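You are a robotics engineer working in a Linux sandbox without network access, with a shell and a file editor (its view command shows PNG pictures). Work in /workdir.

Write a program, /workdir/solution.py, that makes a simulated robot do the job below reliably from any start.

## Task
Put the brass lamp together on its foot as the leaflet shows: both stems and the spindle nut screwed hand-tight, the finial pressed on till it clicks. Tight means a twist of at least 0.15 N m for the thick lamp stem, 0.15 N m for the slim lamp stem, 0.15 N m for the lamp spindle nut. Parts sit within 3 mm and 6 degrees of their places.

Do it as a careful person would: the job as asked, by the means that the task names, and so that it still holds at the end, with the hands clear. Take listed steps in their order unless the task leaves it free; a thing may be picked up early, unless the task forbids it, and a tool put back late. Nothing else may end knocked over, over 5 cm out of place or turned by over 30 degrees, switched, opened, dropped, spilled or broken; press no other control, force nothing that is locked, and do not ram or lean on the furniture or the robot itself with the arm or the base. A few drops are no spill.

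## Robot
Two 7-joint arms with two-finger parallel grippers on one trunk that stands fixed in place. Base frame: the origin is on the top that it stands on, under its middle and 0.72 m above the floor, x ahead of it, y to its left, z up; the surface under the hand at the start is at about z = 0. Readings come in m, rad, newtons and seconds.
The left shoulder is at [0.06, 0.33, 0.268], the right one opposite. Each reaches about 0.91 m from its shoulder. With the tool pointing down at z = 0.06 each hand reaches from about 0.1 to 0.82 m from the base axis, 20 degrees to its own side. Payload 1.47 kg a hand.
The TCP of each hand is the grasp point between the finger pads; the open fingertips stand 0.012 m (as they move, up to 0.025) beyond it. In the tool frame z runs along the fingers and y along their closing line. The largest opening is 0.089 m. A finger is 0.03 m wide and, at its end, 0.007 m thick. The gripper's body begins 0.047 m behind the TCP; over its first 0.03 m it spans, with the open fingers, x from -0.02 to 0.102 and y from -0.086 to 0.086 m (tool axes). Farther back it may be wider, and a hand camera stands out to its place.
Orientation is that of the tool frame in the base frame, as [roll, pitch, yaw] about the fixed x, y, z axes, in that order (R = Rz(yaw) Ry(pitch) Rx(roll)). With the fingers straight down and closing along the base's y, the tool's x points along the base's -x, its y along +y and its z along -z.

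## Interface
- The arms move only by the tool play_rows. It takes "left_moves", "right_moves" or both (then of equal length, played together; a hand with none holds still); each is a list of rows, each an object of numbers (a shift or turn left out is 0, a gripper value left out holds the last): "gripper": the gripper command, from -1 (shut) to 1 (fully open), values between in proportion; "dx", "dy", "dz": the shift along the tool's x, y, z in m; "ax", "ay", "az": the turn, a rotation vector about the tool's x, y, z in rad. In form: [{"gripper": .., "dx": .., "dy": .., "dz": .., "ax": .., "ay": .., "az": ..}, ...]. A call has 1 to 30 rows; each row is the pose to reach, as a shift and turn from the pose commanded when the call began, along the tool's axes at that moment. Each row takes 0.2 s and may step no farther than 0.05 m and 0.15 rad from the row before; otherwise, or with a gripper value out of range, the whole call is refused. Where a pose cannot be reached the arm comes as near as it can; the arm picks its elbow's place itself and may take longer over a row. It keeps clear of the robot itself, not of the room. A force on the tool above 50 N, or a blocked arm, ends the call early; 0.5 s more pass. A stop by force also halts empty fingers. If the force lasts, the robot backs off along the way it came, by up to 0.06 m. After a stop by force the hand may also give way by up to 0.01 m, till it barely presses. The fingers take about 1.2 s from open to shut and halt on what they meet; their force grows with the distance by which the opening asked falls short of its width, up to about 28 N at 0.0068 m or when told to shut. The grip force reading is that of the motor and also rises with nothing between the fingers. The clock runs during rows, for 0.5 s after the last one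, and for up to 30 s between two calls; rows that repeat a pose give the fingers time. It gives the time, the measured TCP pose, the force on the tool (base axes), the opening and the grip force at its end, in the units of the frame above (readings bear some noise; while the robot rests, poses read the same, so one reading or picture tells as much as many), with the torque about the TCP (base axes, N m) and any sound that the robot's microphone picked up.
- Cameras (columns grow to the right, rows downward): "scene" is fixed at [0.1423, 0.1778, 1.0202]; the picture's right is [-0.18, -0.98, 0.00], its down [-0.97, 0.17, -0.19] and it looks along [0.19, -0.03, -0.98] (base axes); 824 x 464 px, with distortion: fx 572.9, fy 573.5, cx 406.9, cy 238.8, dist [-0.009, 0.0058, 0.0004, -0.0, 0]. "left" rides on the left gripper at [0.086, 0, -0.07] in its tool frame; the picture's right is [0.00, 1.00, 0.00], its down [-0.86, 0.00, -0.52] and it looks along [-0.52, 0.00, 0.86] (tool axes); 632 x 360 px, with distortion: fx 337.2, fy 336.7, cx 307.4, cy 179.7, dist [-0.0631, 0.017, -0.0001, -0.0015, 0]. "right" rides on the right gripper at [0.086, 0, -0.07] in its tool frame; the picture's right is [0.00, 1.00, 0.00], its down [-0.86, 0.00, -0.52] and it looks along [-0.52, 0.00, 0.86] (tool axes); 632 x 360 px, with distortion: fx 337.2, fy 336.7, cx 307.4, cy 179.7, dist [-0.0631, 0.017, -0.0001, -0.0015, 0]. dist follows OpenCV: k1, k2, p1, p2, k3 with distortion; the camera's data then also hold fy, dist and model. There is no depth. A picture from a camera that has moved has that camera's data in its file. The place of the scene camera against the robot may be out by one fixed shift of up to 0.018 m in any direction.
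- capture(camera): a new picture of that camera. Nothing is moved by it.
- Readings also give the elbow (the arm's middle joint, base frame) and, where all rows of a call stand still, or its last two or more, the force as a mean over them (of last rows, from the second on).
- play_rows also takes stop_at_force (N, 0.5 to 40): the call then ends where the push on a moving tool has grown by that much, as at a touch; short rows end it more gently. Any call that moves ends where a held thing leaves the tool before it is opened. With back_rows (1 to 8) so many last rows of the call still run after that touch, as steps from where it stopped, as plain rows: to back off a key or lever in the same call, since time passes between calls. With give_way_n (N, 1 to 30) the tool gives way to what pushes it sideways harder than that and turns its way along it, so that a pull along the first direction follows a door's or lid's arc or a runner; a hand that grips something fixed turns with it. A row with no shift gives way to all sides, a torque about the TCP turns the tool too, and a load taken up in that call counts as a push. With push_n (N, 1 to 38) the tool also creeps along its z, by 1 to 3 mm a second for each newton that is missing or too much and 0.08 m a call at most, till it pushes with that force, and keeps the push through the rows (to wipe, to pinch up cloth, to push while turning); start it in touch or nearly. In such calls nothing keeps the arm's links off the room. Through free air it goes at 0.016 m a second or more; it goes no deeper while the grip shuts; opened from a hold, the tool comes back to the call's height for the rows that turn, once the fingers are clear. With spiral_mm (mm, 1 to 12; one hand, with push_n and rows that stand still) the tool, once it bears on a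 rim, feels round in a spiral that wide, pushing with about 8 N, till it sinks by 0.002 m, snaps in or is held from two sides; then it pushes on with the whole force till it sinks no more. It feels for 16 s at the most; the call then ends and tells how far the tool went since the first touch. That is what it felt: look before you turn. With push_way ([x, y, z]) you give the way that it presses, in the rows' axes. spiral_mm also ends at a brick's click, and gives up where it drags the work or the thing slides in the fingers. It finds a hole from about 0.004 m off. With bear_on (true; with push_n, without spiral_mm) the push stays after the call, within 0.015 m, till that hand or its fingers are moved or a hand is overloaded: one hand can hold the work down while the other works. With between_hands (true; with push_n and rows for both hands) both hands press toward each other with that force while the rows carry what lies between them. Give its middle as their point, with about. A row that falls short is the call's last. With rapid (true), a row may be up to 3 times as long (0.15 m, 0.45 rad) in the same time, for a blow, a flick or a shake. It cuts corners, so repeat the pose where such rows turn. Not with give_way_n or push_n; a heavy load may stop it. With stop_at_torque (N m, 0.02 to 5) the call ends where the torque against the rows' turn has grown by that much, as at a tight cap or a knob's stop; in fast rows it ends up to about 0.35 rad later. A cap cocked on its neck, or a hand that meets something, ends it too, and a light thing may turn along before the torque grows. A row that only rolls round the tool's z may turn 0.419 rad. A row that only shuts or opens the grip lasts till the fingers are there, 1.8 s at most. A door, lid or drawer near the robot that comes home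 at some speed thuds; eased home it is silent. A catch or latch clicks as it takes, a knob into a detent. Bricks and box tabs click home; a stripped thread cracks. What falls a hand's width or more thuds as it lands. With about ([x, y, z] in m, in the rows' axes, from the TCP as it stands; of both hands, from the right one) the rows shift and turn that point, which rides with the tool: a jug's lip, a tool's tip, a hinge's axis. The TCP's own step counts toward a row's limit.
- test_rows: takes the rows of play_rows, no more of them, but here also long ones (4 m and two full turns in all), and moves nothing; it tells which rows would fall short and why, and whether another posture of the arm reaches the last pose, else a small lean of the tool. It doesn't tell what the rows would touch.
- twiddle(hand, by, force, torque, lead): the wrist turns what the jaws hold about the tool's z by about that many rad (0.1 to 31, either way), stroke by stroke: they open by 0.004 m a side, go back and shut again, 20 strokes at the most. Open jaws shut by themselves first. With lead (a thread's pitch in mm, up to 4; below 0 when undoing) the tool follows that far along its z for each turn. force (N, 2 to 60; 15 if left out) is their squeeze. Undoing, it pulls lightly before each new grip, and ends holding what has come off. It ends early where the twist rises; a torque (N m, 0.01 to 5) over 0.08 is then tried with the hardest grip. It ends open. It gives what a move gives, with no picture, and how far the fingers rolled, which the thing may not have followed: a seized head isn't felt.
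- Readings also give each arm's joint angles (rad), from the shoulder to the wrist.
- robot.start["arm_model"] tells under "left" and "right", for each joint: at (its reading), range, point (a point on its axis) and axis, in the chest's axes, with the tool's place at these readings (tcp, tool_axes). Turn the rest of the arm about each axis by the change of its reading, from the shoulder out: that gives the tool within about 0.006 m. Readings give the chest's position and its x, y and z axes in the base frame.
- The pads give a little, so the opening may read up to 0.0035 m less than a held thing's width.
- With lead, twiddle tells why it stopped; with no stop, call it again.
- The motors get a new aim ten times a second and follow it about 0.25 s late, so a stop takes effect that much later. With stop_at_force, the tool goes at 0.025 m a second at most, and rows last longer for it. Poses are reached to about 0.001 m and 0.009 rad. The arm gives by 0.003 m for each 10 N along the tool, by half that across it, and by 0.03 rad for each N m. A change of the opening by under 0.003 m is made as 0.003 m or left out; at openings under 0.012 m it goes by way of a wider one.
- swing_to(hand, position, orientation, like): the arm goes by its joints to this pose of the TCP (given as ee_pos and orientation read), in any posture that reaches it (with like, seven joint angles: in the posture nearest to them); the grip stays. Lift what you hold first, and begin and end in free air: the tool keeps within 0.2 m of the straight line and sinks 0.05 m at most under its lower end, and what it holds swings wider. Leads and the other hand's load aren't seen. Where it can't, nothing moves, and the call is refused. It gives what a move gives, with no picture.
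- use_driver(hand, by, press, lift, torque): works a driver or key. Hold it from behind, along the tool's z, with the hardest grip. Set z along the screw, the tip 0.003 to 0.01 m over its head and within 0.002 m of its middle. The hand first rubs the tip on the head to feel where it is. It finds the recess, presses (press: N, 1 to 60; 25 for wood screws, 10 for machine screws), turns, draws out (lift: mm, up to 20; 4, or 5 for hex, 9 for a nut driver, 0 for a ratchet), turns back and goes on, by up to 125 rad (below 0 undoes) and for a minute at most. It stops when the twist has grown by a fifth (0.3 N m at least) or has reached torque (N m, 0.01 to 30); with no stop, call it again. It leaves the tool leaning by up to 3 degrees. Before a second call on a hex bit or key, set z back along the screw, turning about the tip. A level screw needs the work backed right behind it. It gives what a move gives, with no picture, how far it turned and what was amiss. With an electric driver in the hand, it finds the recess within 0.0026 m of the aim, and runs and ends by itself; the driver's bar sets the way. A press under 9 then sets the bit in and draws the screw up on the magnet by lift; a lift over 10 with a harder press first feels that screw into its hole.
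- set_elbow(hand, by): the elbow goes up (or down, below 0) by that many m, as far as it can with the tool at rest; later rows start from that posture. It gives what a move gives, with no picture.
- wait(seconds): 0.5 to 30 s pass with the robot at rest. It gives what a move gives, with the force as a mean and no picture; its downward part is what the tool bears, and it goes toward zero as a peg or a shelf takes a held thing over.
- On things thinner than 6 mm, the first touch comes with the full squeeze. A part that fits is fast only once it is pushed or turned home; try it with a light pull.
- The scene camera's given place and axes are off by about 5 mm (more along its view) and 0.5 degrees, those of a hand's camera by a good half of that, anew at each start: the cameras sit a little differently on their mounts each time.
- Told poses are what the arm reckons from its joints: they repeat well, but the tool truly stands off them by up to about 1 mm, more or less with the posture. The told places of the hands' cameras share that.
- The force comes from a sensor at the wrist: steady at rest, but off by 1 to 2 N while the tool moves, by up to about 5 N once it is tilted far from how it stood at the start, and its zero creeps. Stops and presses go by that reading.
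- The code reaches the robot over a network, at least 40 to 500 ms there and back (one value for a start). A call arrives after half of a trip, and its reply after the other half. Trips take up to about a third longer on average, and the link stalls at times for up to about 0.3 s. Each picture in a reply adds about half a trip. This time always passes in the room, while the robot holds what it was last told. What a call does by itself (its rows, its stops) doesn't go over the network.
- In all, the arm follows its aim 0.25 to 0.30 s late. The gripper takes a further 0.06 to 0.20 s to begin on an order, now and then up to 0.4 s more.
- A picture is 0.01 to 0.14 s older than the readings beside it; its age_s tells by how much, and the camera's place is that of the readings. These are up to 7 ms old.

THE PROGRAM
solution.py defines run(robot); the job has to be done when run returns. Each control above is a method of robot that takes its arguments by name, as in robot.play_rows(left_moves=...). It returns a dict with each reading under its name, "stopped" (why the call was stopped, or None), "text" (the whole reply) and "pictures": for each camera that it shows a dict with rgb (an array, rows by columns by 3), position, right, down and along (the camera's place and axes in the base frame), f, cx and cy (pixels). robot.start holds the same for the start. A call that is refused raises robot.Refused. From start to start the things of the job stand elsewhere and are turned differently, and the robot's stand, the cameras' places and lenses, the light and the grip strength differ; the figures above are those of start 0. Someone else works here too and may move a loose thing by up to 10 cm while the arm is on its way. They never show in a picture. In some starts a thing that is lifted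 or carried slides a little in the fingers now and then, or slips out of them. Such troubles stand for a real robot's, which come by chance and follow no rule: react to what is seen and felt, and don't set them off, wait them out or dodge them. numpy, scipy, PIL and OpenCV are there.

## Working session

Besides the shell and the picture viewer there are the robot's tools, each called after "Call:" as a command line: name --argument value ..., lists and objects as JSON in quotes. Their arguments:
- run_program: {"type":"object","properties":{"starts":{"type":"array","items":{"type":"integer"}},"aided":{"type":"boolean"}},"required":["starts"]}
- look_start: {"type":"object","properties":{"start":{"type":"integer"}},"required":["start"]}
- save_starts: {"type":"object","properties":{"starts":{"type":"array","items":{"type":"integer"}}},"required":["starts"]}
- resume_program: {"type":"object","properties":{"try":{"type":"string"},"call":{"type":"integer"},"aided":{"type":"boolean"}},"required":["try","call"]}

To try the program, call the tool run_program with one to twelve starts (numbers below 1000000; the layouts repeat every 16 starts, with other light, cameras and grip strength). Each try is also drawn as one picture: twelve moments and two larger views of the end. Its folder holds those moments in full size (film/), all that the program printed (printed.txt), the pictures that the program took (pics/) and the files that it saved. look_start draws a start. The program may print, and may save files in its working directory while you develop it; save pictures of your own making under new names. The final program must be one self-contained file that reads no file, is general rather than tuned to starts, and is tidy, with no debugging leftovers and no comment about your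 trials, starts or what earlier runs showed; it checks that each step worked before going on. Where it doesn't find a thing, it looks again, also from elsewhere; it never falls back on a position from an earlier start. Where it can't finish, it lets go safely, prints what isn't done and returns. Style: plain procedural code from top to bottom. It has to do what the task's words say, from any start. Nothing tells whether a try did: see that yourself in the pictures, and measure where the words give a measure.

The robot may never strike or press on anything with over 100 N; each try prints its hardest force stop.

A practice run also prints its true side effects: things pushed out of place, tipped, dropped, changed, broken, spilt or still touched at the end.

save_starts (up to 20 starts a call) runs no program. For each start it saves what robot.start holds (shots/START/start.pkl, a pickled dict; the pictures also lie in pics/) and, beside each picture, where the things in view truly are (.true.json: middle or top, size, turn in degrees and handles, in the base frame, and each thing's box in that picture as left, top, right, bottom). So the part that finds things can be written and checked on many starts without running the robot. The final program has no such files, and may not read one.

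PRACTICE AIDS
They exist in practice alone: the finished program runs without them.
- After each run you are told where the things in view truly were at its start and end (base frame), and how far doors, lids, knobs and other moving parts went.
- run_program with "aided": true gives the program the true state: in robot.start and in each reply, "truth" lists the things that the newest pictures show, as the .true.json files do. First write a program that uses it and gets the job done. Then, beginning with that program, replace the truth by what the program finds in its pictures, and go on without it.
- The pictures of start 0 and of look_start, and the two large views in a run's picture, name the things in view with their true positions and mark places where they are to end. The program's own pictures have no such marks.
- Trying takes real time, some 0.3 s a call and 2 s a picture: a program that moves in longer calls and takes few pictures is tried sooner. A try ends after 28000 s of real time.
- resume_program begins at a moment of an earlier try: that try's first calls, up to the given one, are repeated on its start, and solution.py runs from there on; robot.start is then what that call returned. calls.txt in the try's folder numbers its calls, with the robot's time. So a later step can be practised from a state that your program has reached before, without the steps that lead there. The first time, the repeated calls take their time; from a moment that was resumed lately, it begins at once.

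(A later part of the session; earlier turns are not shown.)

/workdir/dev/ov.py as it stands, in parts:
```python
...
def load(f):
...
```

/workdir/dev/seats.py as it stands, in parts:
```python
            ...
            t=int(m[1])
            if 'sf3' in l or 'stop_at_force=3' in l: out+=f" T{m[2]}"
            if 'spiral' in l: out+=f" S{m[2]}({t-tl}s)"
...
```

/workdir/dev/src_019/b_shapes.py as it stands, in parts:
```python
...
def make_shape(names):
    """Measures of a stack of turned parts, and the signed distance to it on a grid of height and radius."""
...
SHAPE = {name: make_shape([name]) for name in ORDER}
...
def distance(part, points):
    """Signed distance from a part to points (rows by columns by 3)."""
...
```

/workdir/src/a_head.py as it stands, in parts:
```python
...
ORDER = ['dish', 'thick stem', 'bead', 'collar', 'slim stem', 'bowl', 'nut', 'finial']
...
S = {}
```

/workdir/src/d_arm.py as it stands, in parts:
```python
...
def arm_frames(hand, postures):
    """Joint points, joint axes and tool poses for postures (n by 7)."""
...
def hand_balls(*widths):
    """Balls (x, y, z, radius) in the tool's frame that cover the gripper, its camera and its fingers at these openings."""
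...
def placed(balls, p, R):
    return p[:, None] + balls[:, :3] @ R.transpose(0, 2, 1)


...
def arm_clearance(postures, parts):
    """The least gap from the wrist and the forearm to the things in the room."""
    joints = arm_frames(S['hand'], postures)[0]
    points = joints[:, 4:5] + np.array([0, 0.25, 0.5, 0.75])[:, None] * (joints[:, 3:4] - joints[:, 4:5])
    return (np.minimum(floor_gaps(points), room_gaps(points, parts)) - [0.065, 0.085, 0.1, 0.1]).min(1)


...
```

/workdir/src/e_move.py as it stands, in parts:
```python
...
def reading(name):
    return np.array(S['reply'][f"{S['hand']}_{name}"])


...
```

```bash
cd /workdir; sh_() { awk -v a=$2 -v b=$3 '{n=$1+0} n>=a&&n<=b{p=1} n>b{p=0} p' runs/020_start$1/log.txt | grep -v capture | sed -E 's/^ +//; s/ Tz [-0-9.]+//; s/stop_at_force=/sf/' | cut -c1-140; }; sh_ 116 123 132; echo; sh_ 115 96 105; cat > dev/sw.py <<'X'
import sys,pickle,glob
exec(''.join(open(f).read() for f in sorted(glob.glob('src/[a-g]_*.py'))))
np.set_printoptions(precision=2,suppress=True,linewidth=200)
s,r=pickle.load(open(sys.argv[1],'rb')); S.update(s); S['reply']=r; SHAPE['lamp']=make_shape(['foot']+[n for n in ORDER if n not in S['loose']])
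Q=[reading('joint angles')]+[np.array(eval(a)) for a in sys.argv[2:]]
for a,b in zip(Q,Q[1:]):
    q=np.linspace(a,b,12); J,_,p,R=arm_frames('left',q); L=[S['parts']['lamp']]; B=hand_balls(0.04)
    print('hand',np.round((distance(L[0],placed(B,p,R))-B[:,3]).min(1)*1e3),'arm',np.round(arm_clearance(q,L)*1e3))
X
python3 dev/sw.py runs/020_start114/S482_set_down.pkl "[0.2,-0.1,0,2.2,1.3,1.4,-2.1]" "[0.2, 0.5, 0.0, 2.2, 1.5, 1.3, -2.7]" "[0.1, 0.1, -0.0, 2.3, 1.3, 1.4, -2.4]" "[0.6, 0.2, 0.1, 2.1, -0.0, 0.8, -2.7]"
```

```text
like take 0.96 dish mid [427.1 371.2 16.0] az 0 tilt 0.0 truth [426.0 370.0 16.0] tilt 0
124 t203 2xdx3.3,dy0.53,dz15 sf8 [426.6 372.0 81.6] F -0.2 -0.3 0.3 w32.6/0.0
125 t205 8xdx-0.78,dy-0.46,dz39 sf5 [427.0 370.9 43.5] F -0.2 -0.4 0.0 w32.6/0.1
126 t208 10xdz9.7 sf3 [427.1 370.9 36.9] F -0.2 -0.4 0.3 w32.6/0.1 STOP 8: force
127 t210 1xgripper-0.48 [427.4 370.9 37.2] F 0.2 -0.3 0.1 w26.9/16.7
128 t211 1xgripper-0.57 [427.5 370.9 37.2] F -0.1 -0.5 0.0 w26.9/27.7
129 t214 7xdz-40 sf15 [426.6 371.0 76.7] F -0.3 -0.1 -1.9 w26.9/28.0
< take lamp merit 5.8 w 27 lean 0 roll 0
130 t216 swing_to [328.9 127.6 111.1] F -0.1 -0.3 -1.6 w26.9/27.4 q [0.6, -0.3, 0.0, 2.7, 0.0, 0.7, 0.9]
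> sight_lamp
like held_as_seen 0.75 dish mid [332.3 129.1 89.0] az -180 tilt 0.5 truth [329.0 129.0 90.0] tilt 0
< held_as_seen base [0.5 0.0 28.2] axis [-0.    -0.006 -1.   ] -> base [3.2 -0.0 28.7] axis [-0.01  -0.006 -1.   ]
like sight_lamp 0.97 lamp mid [303.1 225.1 33.5] az 0 tilt 0.0 truth [302.0 225.0 34.0] tilt 0
< sight_lamp True
> seat

like take 0.86 dish mid [482.3 377.8 16.0] az 0 tilt 0.0 truth [484.0 377.0 16.0] tilt 0
97 t163 2xdx2.7,dy0.98,dz15 sf8 [481.6 377.6 81.5] F 0.0 0.3 0.1 w33.1/0.1
98 t165 8xdx-0.43,dy0.47,dz39 sf5 [483.0 377.7 43.4] F -0.2 0.3 0.2 w33.1/0.1
99 t167 10xdx0.63,dy-0.31,dz9.6 sf3 [482.3 378.0 36.8] F -0.5 0.3 0.6 w33.1/0.6 STOP 9: force
100 t169 1xgripper-0.48 [482.5 377.9 37.1] F -1.3 0.2 2.2 w26.5/16.7
101 t171 1xgripper-0.57 [482.5 377.9 37.1] F 0.2 0.2 0.1 w26.5/22.2
102 t173 7xdz-40 sf15 [482.2 378.2 77.1] F -0.4 0.1 -1.8 w26.5/22.2
< take lamp merit 5.8 w 27 lean 0 roll 0
103 t176 swing_to [335.3 130.4 112.0] F 0.2 0.4 -1.4 w26.5/21.7 q [0.6, -0.2, 0.1, 2.7, 0.0, 0.7, 1.0]
> sight_lamp
like held_as_seen 0.56 dish mid [335.2 130.7 90.1] az -121 tilt 0.4 truth [334.0 130.0 90.0] tilt 0
< held_as_seen base [-0.1 0.0 28.1] axis [ 0.007  0.004 -1.   ] -> base [-0.1 0.0 28.1] axis [ 0.007  0.004 -1.   ]
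like sight_lamp 0.95 lamp mid [300.8 224.7 33.5] az 0 tilt 0.0 truth [302.0 225.0 34.0] tilt 0
< sight_lamp True
> seat
hand [ 39.  36.  33.  33.  19.  13.  24.  45.  61.  73.  82. 110.] arm [ 47.  54.  65.  76.  87.  98. 110. 122. 133. 145. 157. 169.]
hand [110.  91.  72.  72.  73.  76.  78.  78.  77.  75.  71.  66.] arm [169. 149. 129. 108.  87.  66.  51.  52.  40.  31.  31.  31.]
hand [66. 66. 66. 66. 65. 63. 61. 59. 57. 54. 51. 55.] arm [31. 31. 31. 31. 31. 37. 47. 56. 55. 55. 54. 65.]
hand [55. 49. 44. 40. 40. 44. 50. 53. 50. 49. 55. 66.] arm [65. 66. 68. 70. 72. 74. 76. 78. 80. 81. 83. 85.]
```

```bash
cd /workdir; ls; ls src dev runs | head -150; wc -l src/*
```

```text
dev
pics
runs
shots
solution.py
src
start0
dev:
build.sh
fb.py
gf.py
kin.py
lg.sh
lib0.py
lib1.py
lint.py
mem.py
moved.py
ov.py
pd.py
probe.py
prof.py
prof2.py
pt.py
seats.py
sm.sh
src_019
st.py
sw.py
t2.py
t3.py
t4.py
t5.py
vt.py
wrap.py
zoom.py

runs:
002_start0
003_start0
004_start0
005_start0
006_start0
007_start0
008_start0
009_start0
010_start0
011_start0
012_start0
013_start0
013_start7
014_start0
014_start1
014_start10
014_start12
014_start14
014_start5
014_start7
014_start8
015_start7
016_start10
017_start10
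018_start10
019_start10
020_start112
020_start113
020_start114
020_start115
020_start116
020_start117
020_start118
020_start119
020_start120
020_start124
020_start126
020_start127

src:
a_head.py
b_shapes.py
c_vision.py
d_arm.py
e_move.py
f_find.py
g_plan.py
h_task.py
   58 src/a_head.py
   72 src/b_shapes.py
  264 src/c_vision.py
  116 src/d_arm.py
  133 src/e_move.py
   84 src/f_find.py
  141 src/g_plan.py
  282 src/h_task.py
 1150 total
```

```bash
cd /workdir; cat src/a_head* src/b_shapes* src/c_vision*
```

```text
"""Puts the brass lamp together on its foot, in the order of the leaflet.

The hand nearer to the blue board does the work, and its camera finds the parts by their outlines. A part that
lies on its side, or that the hand can't take from above, is first stood on a free spot of the board.

A part is a dict with its name, the middle of its underside (p) and its axes (R, with z toward its top).
A pose of the tool is a pair p, R. Lengths are in m unless a name says mm.
"""
import itertools

import cv2
import numpy as np
from scipy.spatial.transform import Rotation

ORDER = ['dish', 'thick stem', 'bead', 'collar', 'slim stem', 'bowl', 'nut', 'finial']
SCREWED = ['thick stem', 'slim stem', 'nut']
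FLAT_PARTS = ['bead', 'collar']

# Outlines of the turned parts, as (height, radius) from the underside up.
OUTLINE_MM = {
    'foot': [(0, 56), (4, 56), (9.5, 42), (17.5, 35.5), (28, 18), (30, 15), (34, 15), (34, 3.8), (49, 3.8)],
    'dish': [(0, 25), (5, 41), (13, 49.7), (14, 49.7)],
    'thick stem': [(0, 13.1), (4.7, 13.1), (8, 10.5), (13.7, 10.5), (20.8, 15.8), (32.5, 15.8), (46.6, 10.5),
                   (52, 10.5), (53.2, 13.1), (57.3, 13.1), (57.3, 3.6), (96, 3.6)],
    'bead': [(0, 12.3), (2, 16.3), (6.3, 19.8), (13.7, 19.8), (18, 16.3), (20, 12.3)],
    'collar': [(0, 25.8), (10, 25.8)],
    'slim stem': [(0, 12.6), (3.7, 12.6), (7.7, 9), (34, 9), (38.5, 12.6), (42.2, 12.6), (42.2, 3.5), (57, 3.5)],
    'bowl': [(0, 18), (6, 32), (17, 40.1), (18, 40.1)],
    'nut': [(0, 12.1), (27, 12.1), (27.6, 8.2), (31, 8.2), (31, 3.9), (40, 3.9)],
    'finial': [(0, 11.4), (3.8, 11.4), (6.8, 12.6), (18.7, 12.6), (36, 2.2), (44, 0.8)],
}
SPOUT_GROWTH, SPOUT_ANGLE = 0.18, 0.125
# The height on each part at which the next one sits.
SHOULDER_MM = {'foot': 34, 'dish': 6, 'thick stem': 57.3, 'bead': 20, 'collar': 10, 'slim stem': 42.2, 'bowl': 6,
               'nut': 31, 'finial': 44}
# Where a part is gripped: its width there, the opening to come with, the heights between which the pads bear,
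# and the height of the fingertips in a grip from above.
GRIP_MM = {
    'dish': (27, 33, 3, 6, 3),
    'thick stem': (31.6, 46, 21, 32.5, 26.5),
    'bead': (38.5, 52, 6.3, 13.7, 3),
    'collar': (51, 64, 2, 9, 2),
    'slim stem': (25.2, 39, 38.5, 42.2, 2),
    'bowl': (80, 89, 16, 18, 5),
    'nut': (24.2, 38, 9, 23, 9),
    'finial': (26, 40, 8, 18.7, 3),
}
# How far over their seats these parts rest before they are turned or pressed home.
TRAVEL_MM = {'thick stem': 5.5, 'slim stem': 4.5, 'nut': 6.6, 'finial': 1.5}
PITCH_MM = 1.25
BOARD_TOP = 0.009
WIDEST = 0.089
UP = np.array([0.0, 0.0, 1.0])
DOWN = np.diag([-1.0, 1.0, -1.0])
CELL, RIM = 0.0005, 0.06

# The robot, its last reply, the hand at work and what is known of the scene.
S = {}


# ---------------------------------------------------------------- shapes

def turn(vector):
    return Rotation.from_rotvec(vector).as_matrix()


def about(axis, degrees):
    return turn(np.multiply.outer(np.radians(degrees), np.eye(3)['xyz'.index(axis)]))


def make_shape(names):
    """Measures of a stack of turned parts, and the signed distance to it on a grid of height and radius."""
    bases = np.cumsum([0] + [SHOULDER_MM[name] for name in names])
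    outlines = [np.add(OUTLINE_MM[name], (base, 0)) / 1000 for name, base in zip(names, bases)]
    height, radius = np.vstack(outlines).max(0)
    grid = np.stack(np.meshgrid(np.arange(-RIM, height + RIM, CELL), np.arange(0, radius + RIM, CELL)), -1)
    fields = []
    for outline in outlines:
        corners = np.vstack([outline[0] * (1, 0), outline, outline[-1] * (1, 0)])
        field = np.full(grid.shape[:2], np.inf)
        for a, b in zip(corners, corners[1:]):
            share = np.clip((grid - a) @ (b - a) / ((b - a) @ (b - a)), 0, 1)
            field = np.minimum(field, np.linalg.norm(grid - a - share[..., None] * (b - a), axis=-1))
        fields.append(np.where(grid[..., 1] < np.interp(grid[..., 0], *outline.T, left=0, right=0), -field, field))
    return {'field': np.float32(np.min(fields, 0)), 'height': height, 'radius': radius, 'shoulder': bases[-1] / 1000,
            'outline': np.vstack([outline[outline[:, 1] > 0.004] for outline in outlines[:-1]] + outlines[-1:]),
            'stud': max([outline[-1, 0] for outline in outlines if outline[-1, 1] < 0.004], default=0),
            'waist': outlines[0][outlines[0][:, 1] == radius, 0].mean(), 'size': np.hypot(height / 2, 1.2 * radius)}


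SHAPE = {name: make_shape([name]) for name in ORDER}


def middle(part):
    return part['p'] + part['R'][:, 2] * SHAPE[part['name']]['height'] / 2


def distance(part, points):
    """Signed distance from a part to points (rows by columns by 3)."""
    x, y, z = np.moveaxis(((points - part['p']) @ part['R']).astype(np.float32), -1, 0)
    radius = np.sqrt(x * x + y * y)
    if part['name'] == 'bowl':
        off_spout = (np.arctan2(y, x) + np.pi / 5) % (2 * np.pi / 5) - np.pi / 5
        radius = radius / (1 + SPOUT_GROWTH * np.exp(-(off_spout / SPOUT_ANGLE) ** 2))
    shape = SHAPE[part['name']]
    near = cv2.remap(shape['field'], (z + RIM) / CELL, radius / CELL, cv2.INTER_LINEAR, borderMode=cv2.BORDER_REPLICATE)
    half = float(shape['height']) / 2
    return np.maximum(near, np.maximum(radius - float(shape['radius']), np.abs(z - half) - half))


def ray_gaps(part, eye, rays):
    """By how much each ray from the eye misses a part (below 0 where it hits)."""
    if not len(rays):
        return np.zeros(0)
    size = SHAPE[part['name']]['size']
    depth = rays @ (middle(part) - eye)
    for span, count in ((size, 41), (size / 20, 13)):
        depths = depth[:, None] + np.linspace(-span, span, count)
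        gaps = distance(part, eye + depths[..., None] * rays[:, None])
        depth = depths[np.arange(len(rays)), gaps.argmin(1)]
    return gaps.min(1)


def upright(part):
    return part['R'][2, 2] > 0.9999


def fingertip(width):
    """How far the fingertips stand beyond the TCP at this opening."""
    return np.sqrt(0.055 ** 2 - (width / 2 - 0.008) ** 2) - 0.0299


# ---------------------------------------------------------------- seeing

def pixel_rays(picture, pixels):
    lens = np.array([[picture['f'], 0, picture['cx']], [0, picture['fy'], picture['cy']], [0, 0, 1]])
    flat = cv2.undistortPoints(np.float64(pixels).reshape(-1, 1, 2), lens, np.array(picture['dist']))[:, 0]
    rays = np.column_stack([flat, np.ones(len(flat))])
    return rays / np.linalg.norm(rays, axis=1, keepdims=True)


def camera_pose(view, mount=None):
    """Where the camera stood, with the measured error of its mount taken out."""
    mount = S['mount'] if mount is None else mount
    axes = np.array([view['right'], view['down'], view['along']]).T
    return view['position'] + axes @ mount[:3], axes @ turn(mount[3:] / 0.3)


def project(view, points):
    eye, axes = camera_pose(view)
    local = (points - eye) @ axes
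    x, y = np.moveaxis(np.clip(local[..., :2] / np.maximum(local[..., 2:], 1e-3), -3, 3), -1, 0)
    k1, k2, p1, p2, _ = view['dist']
    r2 = x * x + y * y
    scale = 1 + k1 * r2 + k2 * r2 * r2 + 2 * p1 * y + 2 * p2 * x
    return np.stack([view['cx'] + view['f'] * (x * scale + p2 * r2),
                     view['cy'] + view['fy'] * (y * scale + p1 * r2)], -1).astype(np.float32)


def outlines_of(mask):
    return list(cv2.findContours(np.uint8(mask), cv2.RETR_EXTERNAL, cv2.CHAIN_APPROX_NONE)[0])


def study(picture, pose=None, width=None):
    """A picture with its brass and its blue marked, what the fingers leave free, and rays along the brass's edges."""
    view = dict(picture)
    red, green, blue = np.moveaxis(cv2.GaussianBlur(np.float32(picture['rgb']), (0, 0), 0.7), -1, 0)
    rows, columns = red.shape
    view['blue'] = (blue > 1.3 * red + 5) & (blue > 1.1 * green)
    view['rays'] = pixel_rays(picture, np.stack(np.meshgrid(np.arange(columns), np.arange(rows)), -1))
    free = np.pad(np.ones((rows - 8, columns - 8), np.uint8), 4)
    for side in (-1, 1) if pose else ():
        tip = fingertip(width) + 0.002
        box = np.array([(x, side * (width / 2 + y), z) for x in (-0.017, 0.017)
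                        for y, z in ((-0.002, tip), (0.009, tip), (-0.002, -0.03), (0.022, -0.03))])
        cv2.fillConvexPoly(free, cv2.convexHull(np.int32(project(view, pose[0] + box @ pose[1].T))), 0)
    view['free'] = free > 0

    yellow = (red + green - 2 * blue) / (red + green + 2 * blue + 40)
    # Brass that mirrors the board looks grey, so against the board all that isn't blue and joins brass counts as brass.
    patches = [patch for patch in outlines_of(cv2.erode(np.uint8(view['blue']), np.ones((7, 7)))) if len(patch) > 200]
    board = np.zeros((rows, columns), np.uint8)
    if patches:
        cv2.fillConvexPoly(board, cv2.convexHull(np.vstack(patches)), 1)
    labels = cv2.connectedComponents(np.uint8(yellow > np.where(board, -0.05, 0.19)))[1]
    contours = outlines_of(np.bincount(labels.ravel(), yellow.ravel() > 0.19)[labels] > 20)
    brass = cv2.drawContours(np.zeros((rows, columns), np.uint8), contours, -1, 1, -1)
    x, y = np.vstack([np.zeros((1, 1, 2), int)] + contours)[:, 0].T
    slope = np.stack(np.gradient(cv2.GaussianBlur(np.float32(brass), (0, 0), 1.5))[::-1], -1)[y, x]
    outward = -slope / (np.linalg.norm(slope, axis=1, keepdims=True) + 1e-9)
    steps = np.arange(-3, 3.1, 0.5)
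    across = np.float32(np.column_stack([x, y])[:, None] + steps[:, None] * outward[:, None])
    fall = np.maximum(-np.diff(cv2.remap(yellow, across, None, cv2.INTER_LINEAR), axis=1), 0) ** 3 + 1e-12
    edge = np.column_stack([x, y]) + outward * (fall @ (steps[1:] - 0.25) / fall.sum(1))[:, None]
    view['edge'] = pixel_rays(picture, edge)[view['free'][y, x]]
    view['brass'] = brass > 0
    return view


def toward(part, view, rays, margin):
    """Which of the view's rays pass near a part."""
    eye, axes = camera_pose(view)
    way = (middle(part) - eye) @ axes
    return rays @ way > np.sqrt(max(way @ way - (SHAPE[part['name']]['size'] + margin) ** 2, 0))


def edge_rays(part, view, margin):
    rays = view['edge'][toward(part, view, view['edge'], margin)]
    return rays[::len(rays) // 200 + 1]


def adjust(gaps, slack, gates):
    """The change, each entry about within its slack, that closes the gaps; gaps over the gate count less and less."""
    change = np.zeros(len(slack))
    prior = np.diag((0.002 / np.array(slack)) ** 2)
    for gate in gates:
        now = gaps(change)
        slopes = np.column_stack([gaps(change + 2e-4 * unit) - gaps(change - 2e-4 * unit)
                                  for unit in np.eye(len(slack))]) / 4e-4
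        weighted = slopes.T / (1 + (now / gate) ** 2) ** 2
        change -= np.linalg.solve(weighted @ slopes + prior, weighted @ now + prior @ change)
    return change


def moved(part, change):
    """A part shifted by change[:3] and turned about its middle by change[3:], given as arcs of 0.03 m radius."""
    rotation = turn(change[3:] / 0.03)
    return dict(part, p=middle(part) + change[:3] + rotation @ (part['p'] - middle(part)), R=rotation @ part['R'])


def rest_gap(part):
    """How far the part is from resting on the table or the board."""
    axis = part['R'][:, 2]
    down = axis * axis[2] - UP
    return floor_gaps(part['p'] + SHAPE[part['name']]['outline'] @ [axis, down / (np.linalg.norm(down) + 1e-6)]).min()


def fit(part, views, ways, slack=0.01, resting=False):
    """Moves a part along the given ways (rows of shift and turn) till its outline lies on the edges in the views."""
    sights = []
    for view in views:
        eye, axes = camera_pose(view)
        sights.append((eye, edge_rays(part, view, 0.012) @ axes.T))

    def gaps(change):
        trial = moved(part, change @ ways)
        rest = np.full(200, rest_gap(trial) / 2) if resting else []
        return np.concatenate([rest] + [ray_gaps(trial, *sight) for sight in sights])

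    gates = [0.008, 0.006, 0.004, 0.003, 0.002, 0.002, 0.0015, 0.001, 0.001]
    return moved(part, adjust(gaps, np.broadcast_to(slack, len(ways)), gates) @ ways)


def likeness(part, views):
    """From 0 to 1: how far the part's picture is brass, times how closely the edges about it follow its outline."""
    filled, followed = [], []
    for view in views:
        eye, axes = camera_pose(view)
        near = np.flatnonzero(toward(part, view, view['rays'], 0) & view['free'].ravel())
        near = near[::len(near) // 1000 + 1]
        filled += list(view['brass'].ravel()[near[ray_gaps(part, eye, view['rays'][near] @ axes.T) < 0]])
        gaps = ray_gaps(part, eye, edge_rays(part, view, 0.005) @ axes.T)
        blur = 0.0005 + np.linalg.norm(middle(part) - eye) / view['f']
        followed += list(np.exp(-(gaps[gaps < 0.005] / blur) ** 2))
    return np.sum(filled) / (len(filled) + 3) * np.sum(followed) / (len(followed) + 3)


def chart(views, key, height):
    """From above, in cells of 2 mm: the share of the views that show this colour there."""
    cells = np.stack(np.meshgrid(np.arange(-0.05, 0.75, 0.002), np.arange(-0.5, 0.8, 0.002), [height]), -1)[:, :, 0]
    total = count = 0
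    for view in views:
        pixels = project(view, cells)
        count = count + cv2.remap(np.float32(view['free']), pixels, None, cv2.INTER_LINEAR)
        total = total + cv2.remap(np.float32(view['free'] & view[key]), pixels, None, cv2.INTER_LINEAR)
    return cells, np.float32(total / np.maximum(count, 1))


def find_board(views):
    cells, blue = chart(views, 'blue', BOARD_TOP)
    blue = cv2.morphologyEx(np.uint8(blue > 0.5), cv2.MORPH_OPEN, np.ones((5, 5)))
    contours = [contour for contour in outlines_of(blue) if cv2.contourArea(contour) > 2500]
    if not contours:
        return None
    x, y = max(contours, key=cv2.contourArea)[:, 0].T
    centre, size, angle = cv2.minAreaRect(np.float32(cells[y, x, :2]))
    quarters = round(angle / 90)
    return {'p': np.array([*centre, 0]), 'R': about('z', angle - 90 * quarters),
            'half': np.roll(size, quarters) / 2 + 0.001}


def over_board(points):
    """How far inside the board's edge the points lie, seen from above."""
    board = S['board']
    return (board['half'] - np.abs((points - board['p']) @ board['R'])[..., :2]).min(-1)


def resting_turns(name):
    standing = about('z', np.arange(0, 72, 8) if name == 'bowl' else np.zeros(1))
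    if name in ('lamp', 'dish', 'bowl', 'collar'):
        return standing
    return np.concatenate([standing, about('z', np.arange(0, 360, 15)) @ about('y', 90)])


def guesses(name, cells, brass):
    """The few resting poses of a part whose shadows best match the chart of brass."""
    shape = SHAPE[name]
    patch = np.stack(np.meshgrid(*[np.arange(-0.08, 0.081, 0.002)] * 2, [0]), -1)[:, :, 0]
    found = []
    for R in resting_turns(name):
        offset = -R[:, 2] * shape['waist']
        gap = distance({'name': name, 'p': offset, 'R': R}, patch)
        inside, rim = gap < 0.0005, (gap > 0.003) & (gap < 0.009)
        match = cv2.filter2D(brass, -1, np.float32(inside / inside.sum() - 0.8 * rim / rim.sum()))
        for _ in range(2):
            row, column = np.unravel_index(match.argmax(), match.shape)
            p = cells[row, column] + offset
            p[2] = (BOARD_TOP if over_board(cells[row, column]) > 0 else 0) + (1 - R[2, 2]) * shape['radius']
            found.append((match.max(), {'name': name, 'p': p, 'R': R}))
            cv2.circle(match, (int(column), int(row)), 15, -1, -1)
    best = []
    for match, part in sorted(found, key=lambda item: -item[0]):
        if match > max(0.3, 0.6 * max(found, key=lambda item: item[0])[0]) and all(np.linalg.norm(middle(part) - middle(other)) > 0.03
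                               or part['R'][:, 2] @ other['R'][:, 2] < 0.5 for other in best):
            best.append(part)
    return best[:8]


def stood(part, floor):
    """The part set exactly upright at this height."""
    return dict(part, p=np.array([*middle(part)[:2], floor]),
                R=about('z', np.degrees(np.arctan2(part['R'][1, 0], part['R'][0, 0]))))


FREE, FLAT = np.eye(6), np.eye(6)[[0, 1, 5]]


def locate(guess, views):
    """Fits a part to the views. One that stands about upright, clear of the board's edge, stands exactly so."""
    part = fit(guess, views, FREE, [0.02, 0.02, 0.01, 0.02, 0.02, 0.02], resting=True)
    if part['name'] in FLAT_PARTS and part['R'][2, 2] < 0:
        part = dict(part, p=2 * middle(part) - part['p'], R=part['R'] @ DOWN)
    inside = over_board(middle(part))
    floor = BOARD_TOP if inside > 0 else 0
    if part['R'][2, 2] > 0.9 and abs(part['p'][2] - floor) < 0.012:
        level = fit(stood(part, floor), views, FLAT)
        if likeness(level, views) > likeness(part, views) * (0.6 if abs(inside) > 0.01 else 0.9):
            return level
    return part


def without(view, parts):
    """The view with the pictures of these parts blanked out."""
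    eye, axes = camera_pose(view)
    free, edge = np.uint8(view['free']), view['edge']
    circle = about('z', np.arange(0, 360, 12))[:, :, 0]
    for part in parts:
        rings = [height * UP + (radius + 0.002) * circle for height, radius in SHAPE[part['name']]['outline']]
        pixels = np.int32(project(view, part['p'] + np.array(rings) @ part['R'].T))
        for pair in zip(pixels, pixels[1:]) if (middle(part) - eye) @ axes[:, 2] > 0.03 else ():
            cv2.fillConvexPoly(free, cv2.convexHull(np.vstack(pair)), 0)
        edge = edge[ray_gaps(part, eye, edge @ axes.T) > 0.002]
    return dict(view, free=free > 0, edge=edge)


def find_parts(names, views, spot=None):
    """Tries the named parts on the brass in the views (about one spot, if given), the best likeness first."""
    cells, brass = chart(views, 'brass', 0.02)
    if spot is not None:
        brass[np.linalg.norm((cells - spot)[..., :2], axis=-1) > 0.06] = 0
    brass[over_board(cells) < -0.2] = 0
    fits = [locate(guess, views) for name in names for guess in guesses(name, cells, brass)]
    found = {}
    for score, part in sorted(((likeness(part, views), part) for part in fits), key=lambda item: -item[0]):
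        apart = all(distance(other, middle(part)[None, None]) > 0.002 for other in found.values())
        if score > 0.5 and apart and part['name'] not in found:
            found[part['name']] = part
    return found


def calibrate(views, parts):
    """Measures the error of the hand camera's mount from views of upright parts from several sides."""
    mount = S['mount']
    parts = [stood(part, BOARD_TOP) for part in parts]
    sights = [(k, view, edge_rays(part, view, 0.008)) for k, part in enumerate(parts) for view in views]

    def gaps(change):
        trials = [moved(part, shift @ FLAT[:2]) for part, shift in zip(parts, change[6:].reshape(-1, 2))]
        poses = [camera_pose(view, mount + change[:6]) for _, view, _ in sights]
        return np.concatenate([ray_gaps(trials[k], eye, rays @ axes.T)
                               for (k, _, rays), (eye, axes) in zip(sights, poses)])

    gates = [0.006, 0.004, 0.002, 0.001, 0.001, 0.0007]
    S['mount'] = mount + adjust(gaps, [0.003] * 6 + [0.01] * 2 * len(parts), gates)[:6]
```

```bash
cd /workdir; cat src/d_arm* src/e_move* src/f_find*
```

```text
# ---------------------------------------------------------------- the arms and the room they have

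def arm_frames(hand, postures):
    """Joint points, joint axes and tool poses for postures (n by 7)."""
    model = S['model'][hand]
    R, p = np.tile(np.eye(3), (len(postures), 1, 1)), np.tile(S['chest'], (len(postures), 1))
    points, axes = [], []
    for point, axis, angle in zip(np.array(model['point']), np.array(model['axis']), (postures - model['at']).T):
        points.append(R @ point + p)
        axes.append(R @ axis)
        R = R @ turn(np.outer(angle, axis))
        p = points[-1] - R @ point
    return np.stack(points, 1), np.stack(axes, 1), R @ model['tcp'] + p, R @ np.transpose(model['tool_axes'])


def shoulder(hand):
    return S['chest'] + S['model'][hand]['point'][0]


def solve_arm(hand, p, R, seed=None):
    """Postures with the elbow up for tool poses, and which of them truly reach theirs, well inside the joints' ranges."""
    low, high = np.array(S['model'][hand]['range']).T + np.outer([1, -1], [0.3, 0.3, 0.3, 0.07, 0.4, 0.5, 0.25])
    if seed is None:
        way = p - 0.25 * R[:, :, 2] - shoulder(hand)
        postures = np.tile([0, 0.2, 0, 1.9, 0, 1.3, 0], (len(p), 1))
        postures[:, 0] = S['model'][hand]['axis'][0][2] * np.arctan2(way[:, 1], way[:, 0])
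        _, axes, _, now = arm_frames(hand, postures)
        across = np.einsum('nij,ni->nj', now, R[:, :, 1])
        postures[:, 6] = np.arctan2(-across[:, 0], across[:, 1]) * np.sum(axes[:, 6] * now[:, :, 2], 1)
    else:
        postures = seed * [1, 1, 0, 1, 1, 1, 1]
    for _ in range(40 if seed is None else 20):
        points, axes, tcp, now = arm_frames(hand, postures)
        miss = np.hstack([p - tcp, 0.3 * Rotation.from_matrix(R @ now.transpose(0, 2, 1)).as_rotvec()])
        slopes = np.concatenate([np.cross(axes, tcp[:, None] - points), 0.3 * axes], 2)
        slopes[:, 2] = 0
        step = (slopes @ np.linalg.solve(slopes.transpose(0, 2, 1) @ slopes + 2e-4 * np.eye(6), miss[..., None]))[..., 0]
        postures += step / np.maximum(1, np.abs(step).max(1, keepdims=True) / 0.3)
        postures[:, 6] = (postures[:, 6] + np.pi) % (2 * np.pi) - np.pi
        postures[:, :6] = np.clip(postures[:, :6], low[:6], high[:6])
    return postures, (np.linalg.norm(miss, axis=1) < 0.0005) & (np.abs(postures[:, 6]) < high[6])


def rest_posture(hand, height):
    """A posture with the hand ahead of its shoulder and this much above it."""
    side = np.sign(shoulder(hand)[1])
    p = shoulder(hand) + (0.27, -0.08 * side, height)
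    return solve_arm(hand, p[None], (about('z', 180 - 20 * side) @ DOWN)[None])[0][0]


def hand_balls(*widths):
    """Balls (x, y, z, radius) in the tool's frame that cover the gripper, its camera and its fingers at these openings."""
    balls = [(0, -0.03, -0.072, 0.025), (0, 0, -0.072, 0.025), (0, 0.03, -0.072, 0.025), (0, -0.012, -0.11, 0.043),
             (0, 0.012, -0.11, 0.043), (0, 0, -0.16, 0.055), (0, 0, -0.2, 0.06), (0, 0, -0.25, 0.07),
             (0.084, -0.01, -0.078, 0.028), (0.084, 0.01, -0.078, 0.028), (0.065, 0, -0.12, 0.035)]
    for width, side in itertools.product(widths, (-1, 1)):
        finger = [(x, y, back, 0) for x in np.linspace(-0.015, 0.015, 5)
                  for y, back in ((0, 0), (0.007, 0), (0, 0.01), (0.013, 0.01), (0, 0.023), (0.013, 0.023))]
        finger += [(0, 0.012, 0.042, 0.017), (0, 0.025, 0.062, 0.018)]
        balls += [(x, side * (width / 2 + y), fingertip(width) - back, radius) for x, y, back, radius in finger]
    return np.array(balls)


def held_balls(held):
    """Points on a part, given in the tool's frame, as balls."""
    rings = [(radius * np.cos(angle), radius * np.sin(angle), height)
             for height, radius in OUTLINE_MM[held['name']] + [(0, 0), (0, 12)]
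             for angle in np.linspace(0, 2 * np.pi, int(radius / 2) + 1)]
    return np.column_stack([held['p'] + np.array(rings) / 1000 @ held['R'].T, np.zeros(len(rings))])


def floor_gaps(points):
    """How far the points are from the table and the board."""
    return np.minimum(points[..., 2], np.maximum(points[..., 2] - BOARD_TOP, -over_board(points)))


def robot_gaps(points):
    """How far the points are from the room that the robot keeps round the arm's column and its camera mast."""
    off_column = np.linalg.norm((points - shoulder(S['hand']))[..., :2], axis=-1)
    around_shoulder = np.linalg.norm(points - shoulder(S['hand']), axis=-1) - 0.13
    return np.minimum.reduce([off_column - 0.08, around_shoulder, np.linalg.norm(points[..., :2], axis=-1) - 0.08])


def room_gaps(points, parts):
    """How far the points are from the parts, and from the room left to the leaflet and the tea things round the board."""
    x, y, z = np.moveaxis((points - S['board']['p']) @ S['board']['R'], -1, 0)
    far, left, right = S['board']['half'][0] - x, S['board']['half'][1] - y, S['board']['half'][1] + y
    zones = [(0.81 * (far + 0.053) + 0.59 * z, z - 0.28),
             (left + 0.03, z - 0.085, far - 0.3), (left + 0.075, z - 0.175, far - 0.38),
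             (right + 0.045, z - 0.025, far - 0.32), (right + 0.035, z - 0.105, far - 0.09),
             (right + 0.14, z - 0.2, far - 0.11)]
    return np.minimum.reduce([np.maximum.reduce(zone) for zone in zones] + [distance(part, points) for part in parts])


def placed(balls, p, R):
    return p[:, None] + balls[:, :3] @ R.transpose(0, 2, 1)


def clearance(p, R, balls, parts):
    """For tool poses, the least gap from the balls to the floor and the robot, and that to all else."""
    batches = (placed(balls, p[k:k + 300], R[k:k + 300]) for k in range(0, len(p), 300))
    return np.hstack([[(np.minimum(floor_gaps(points), robot_gaps(points)) - balls[:, 3]).min(1),
                       (room_gaps(points, parts) - balls[:, 3]).min(1)] for points in batches])


def arm_clearance(postures, parts):
    """The least gap from the wrist and the forearm to the things in the room."""
    joints = arm_frames(S['hand'], postures)[0]
    points = joints[:, 4:5] + np.array([0, 0.25, 0.5, 0.75])[:, None] * (joints[:, 3:4] - joints[:, 4:5])
    return (np.minimum(floor_gaps(points), room_gaps(points, parts)) - [0.065, 0.085, 0.1, 0.1]).min(1)


def other_parts(name=None):
    return [part for part in S['parts'].values() if part['name'] != name]


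# ---------------------------------------------------------------- moving

def ask(control, **arguments):
    S['reply'] = getattr(S['robot'], control)(**arguments)
    S['clicked'] |= 'snap' in told('heard') or 'click' in told('heard')
    return S['reply']


def told(name):
    """What the last reply says under this name."""
    return S['reply']['text'].partition(name + ':')[2].partition('\n')[0]


def reading(name):
    return np.array(S['reply'][f"{S['hand']}_{name}"])


def tool():
    return reading('ee_pos'), Rotation.from_euler('xyz', reading('orientation')).as_matrix()


def play(rows, **options):
    """Plays rows; true if they ran to their end."""
    reply = ask('play_rows', **{S['hand'] + '_moves': rows}, **options)
    return not reply['stopped'] and 'out of reach' not in reply['text']


def rows_to(p, R, step):
    here, axes = tool()
    way = np.concatenate([(p - here) @ axes, Rotation.from_matrix(axes.T @ R).as_rotvec()])
    count = int(np.clip(max(np.linalg.norm(way[:3]) / step, np.linalg.norm(way[3:]) / 0.06) + 0.99, 1, 30))
    return [dict(zip(('dx', 'dy', 'dz', 'ax', 'ay', 'az'), (way * (k + 1) / count).tolist())) for k in range(count)]


def move(p, R, step=0.015, **options):
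    return play(rows_to(p, R, step), **options)


def shift(way, step=0.015, **options):
    p, R = tool()
    return move(p + way, R, step, **options)


def set_grip(width):
    play([{'gripper': float(np.clip(2 * width / WIDEST - 1, -1, 1))}])


def swing(hand, posture):
    _, _, p, R = arm_frames(hand, posture[None])
    try:
        return not ask('swing_to', hand=hand, position=p[0].tolist(), like=posture.tolist(),
                       orientation=Rotation.from_matrix(R[0]).as_euler('xyz').tolist())['stopped']
    except S['robot'].Refused:
        return False


def go(goal):
    """Swings the arm to a posture by the quickest way that keeps it, and what it holds, clear. True if it got there."""
    hand = S['hand']
    balls = hand_balls(reading('gripper_width'))
    if S['held']:
        balls = np.vstack([balls, held_balls(S['held'])])
    ends = np.array([reading('joint angles'), goal])
    _, _, p, R = arm_frames(hand, ends)
    rises = np.repeat([0.05, 0.11, 0.18, 0.27], 2)[:, None] * UP
    raised = solve_arm(hand, np.tile(p, (4, 1)) + rises, np.tile(R, (4, 1, 1)), np.tile(ends, (4, 1)))[0]
    high = [[turned, -0.35, 0, 1.9, 0, 1.35, ends[:, 6].mean()] for turned in np.linspace(*ends[:, 0], 3)]
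    stops = np.vstack([ends, raised, high])
    known = {}

    def is_free(leg):
        if leg not in known:
            postures = np.linspace(stops[leg[0]], stops[leg[1]], 40)
            _, _, p, R = arm_frames(hand, postures)
            gaps = np.min([*clearance(p, R, balls, other_parts()), arm_clearance(postures, other_parts())], 0)
            along = np.cumsum(np.linalg.norm(np.diff(p, axis=0, prepend=p[:1]), axis=1))
            wanted = np.full(len(gaps), 0.018)
            if leg[0] == 0:
                wanted = np.minimum(wanted, gaps[0] - 0.002 + 0.1 * along)
            if leg[1] == 1:
                wanted = np.minimum(wanted, gaps[-1] - 0.002 + 0.1 * (along[-1] - along))
            known[leg] = np.all(gaps > wanted)
        return known[leg]

    routes = [(0, *via, 1) for count in range(4) for via in itertools.permutations(range(2, len(stops)), count)]
    for route in sorted(routes, key=lambda route: np.sum(1.5 + np.abs(np.diff(stops[list(route)], axis=0)).max(1))):
        if all(is_free(leg) for leg in zip(route, route[1:])):
            return all(swing(hand, stops[k]) for k in route[1:])
    return False


def reachable(p, R, parts, back=None):
    """Postures for tool poses (or for those poses shifted by back), and which of them the arm can safely take."""
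    postures, good = solve_arm(S['hand'], p, R)
    good &= arm_clearance(postures, parts) > 0
    if back is not None:
        near = postures
        postures, also = solve_arm(S['hand'], p + back, R, near)
        good &= also & (np.abs(postures - near).max(1) < 0.7)
    return postures, good


def effort(postures):
    return np.abs(postures - reading('joint angles')).max(1)


def picture():
    ask('wait', seconds=0.5)
    return study(S['robot'].capture(camera=S['hand'])['pictures'][S['hand']], tool(), reading('gripper_width'))


def look_at(target, reach, earlier=(), heading=None):
    """A view of the target from about this far, from another side than the earlier views; None if there is none."""
    yaw, lean, far = np.reshape(np.meshgrid(np.arange(0, 360, 20), [0, 15, 30, 45, 60], [1, 1.2, 1.5]), (3, -1))
    R = about('z', yaw) @ about('y', lean) @ DOWN
    sight = R @ [-0.517, 0, 0.856]
    eye = target - reach * far[:, None] * sight
    p = eye - R @ [0.086, 0, -0.07]
    postures, good = reachable(p, R, other_parts())
    good &= np.min(clearance(p, R, hand_balls(WIDEST), other_parts()), 0) > 0.02
    cost = 0.2 * effort(postures) + 4 * far + np.abs(lean - 20) / 60
    line = np.linspace(target - 0.08 * sight, eye, 12, axis=1)
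    cost += 5 * (np.minimum(robot_gaps(line) + 0.02, room_gaps(line, other_parts())).min(1) < 0.02)
    for view in earlier:
        cost += 20 * np.maximum(sight @ view['along'] - 0.85, 0)
    if heading is not None:
        cost += 2 - 2 * np.cos(np.radians(yaw - heading))
    for k in [k for k in np.argsort(cost) if good[k]][:6]:
        if go(postures[k]):
            return picture()
    return None


# ---------------------------------------------------------------- finding the parts

def overview(spread):
    """Views from above of the board and what is about it."""
    board = S['board']
    views = []
    for corner, heading in (((1, 1), 200), ((1, -1), 160), ((-1, -1), 110), ((-1, 1), 250)):
        offset = spread * np.array([*corner, 0]) * (0.7, 1, 0) - (0.02, 0, 0)
        views.append(look_at(board['p'] + board['R'] @ offset, 0.42, heading=heading))
    return [view for view in views if view]


def first_sight():
    """The board, roughly. If the first picture doesn't show it, the arms make way and all cameras look."""
    board = find_board([study(S['robot'].start['pictures']['scene'])])
    for hand, camera in itertools.product(('left', 'right'), ('scene', 'left', 'right')):
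        if not board:
            swing(hand, rest_posture(hand, 0.15))
            board = find_board([study(S['robot'].capture(camera=camera)['pictures'][camera])])
    if not board:
        raise RuntimeError('the board was not found')
    return board


def measure_camera():
    """Finds the board and the foot, and measures the camera's error on the foot. Gives the views of the board."""
    for spread in (0.1, 0.17, 0.05, 0.12):
        S['mount'] = np.zeros(6)
        views = overview(spread)
        S['board'] = find_board(views) or S['board']
        found = find_parts(['lamp', 'dish', 'bowl'], views)
        if 'lamp' not in found:
            continue
        foot = S['parts']['lamp'] = stood(found['lamp'], BOARD_TOP)
        outward = np.degrees(np.arctan2(*(foot['p'] - shoulder(S['hand']))[1::-1]))
        postures, good = solve_arm(S['hand'], foot['p'] + np.outer([0.125, 0.19, 0.125, 0.19], UP),
                                   about('z', outward + np.array([315, 225, 135, 45])) @ DOWN)
        close = [picture() for posture in postures[good] if go(posture)]
        calibrate(views + close, [part for part in found.values() if over_board(part['p']) > 0.02])
        foot = fit(foot, views + close, FLAT[:2])
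        if all(likeness(foot, [view]) > 0.5 for view in close):
            S['board'] = find_board(views) or S['board']
            return views
    raise RuntimeError('the foot was not found')


def survey(views):
    """Finds the lamp and the loose parts in these views; a small part in a new place is told from the rest from near by."""
    before = S['parts']
    lamp = locate(before['lamp'], views)
    if not upright(lamp) or likeness(lamp, views) < 0.5:
        lamp = find_parts(['lamp'], views).get('lamp')
    if not lamp or not upright(lamp):
        raise RuntimeError('the lamp was not seen standing')
    views = [without(view, [lamp]) for view in views]
    kept = {name: before[name] for name in S['loose'] if name in before and likeness(before[name], views) > 0.55}
    views = [without(view, kept.values()) for view in views]
    rough = find_parts([name for name in S['loose'] if name not in kept], views)
    S['parts'] = {'lamp': lamp, **kept, **rough}
    sure = {'lamp': lamp, **kept, **{name: rough[name] for name in ('dish', 'bowl', 'collar') if name in rough}}
    unsure = [part for name, part in rough.items() if name not in sure]
    for part in sorted(unsure, key=lambda part: np.arctan2(*(middle(part) - lamp['p'])[:2])):
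        close = []
        for _ in range(2):
            close += filter(None, [look_at(middle(part), 0.19, close)])
        close = [without(view, sure.values()) for view in close]
        found = find_parts([name for name in S['loose'] if name not in sure], close, middle(part)) if close else {}
        for name, fitted in found.items():
            if np.linalg.norm(middle(fitted) - middle(part)) < 0.025:
                sure[name] = fitted
                break
    S['parts'] = sure


def look_for(name):
    """The part as last seen; if it isn't known, the board and its surroundings are searched for it."""
    for spread in (0.1, 0.18, 0.04, 0.27):
        if name in S['parts']:
            break
        set_grip(WIDEST)
        survey(overview(spread))
    return S['parts'].get(name)
```

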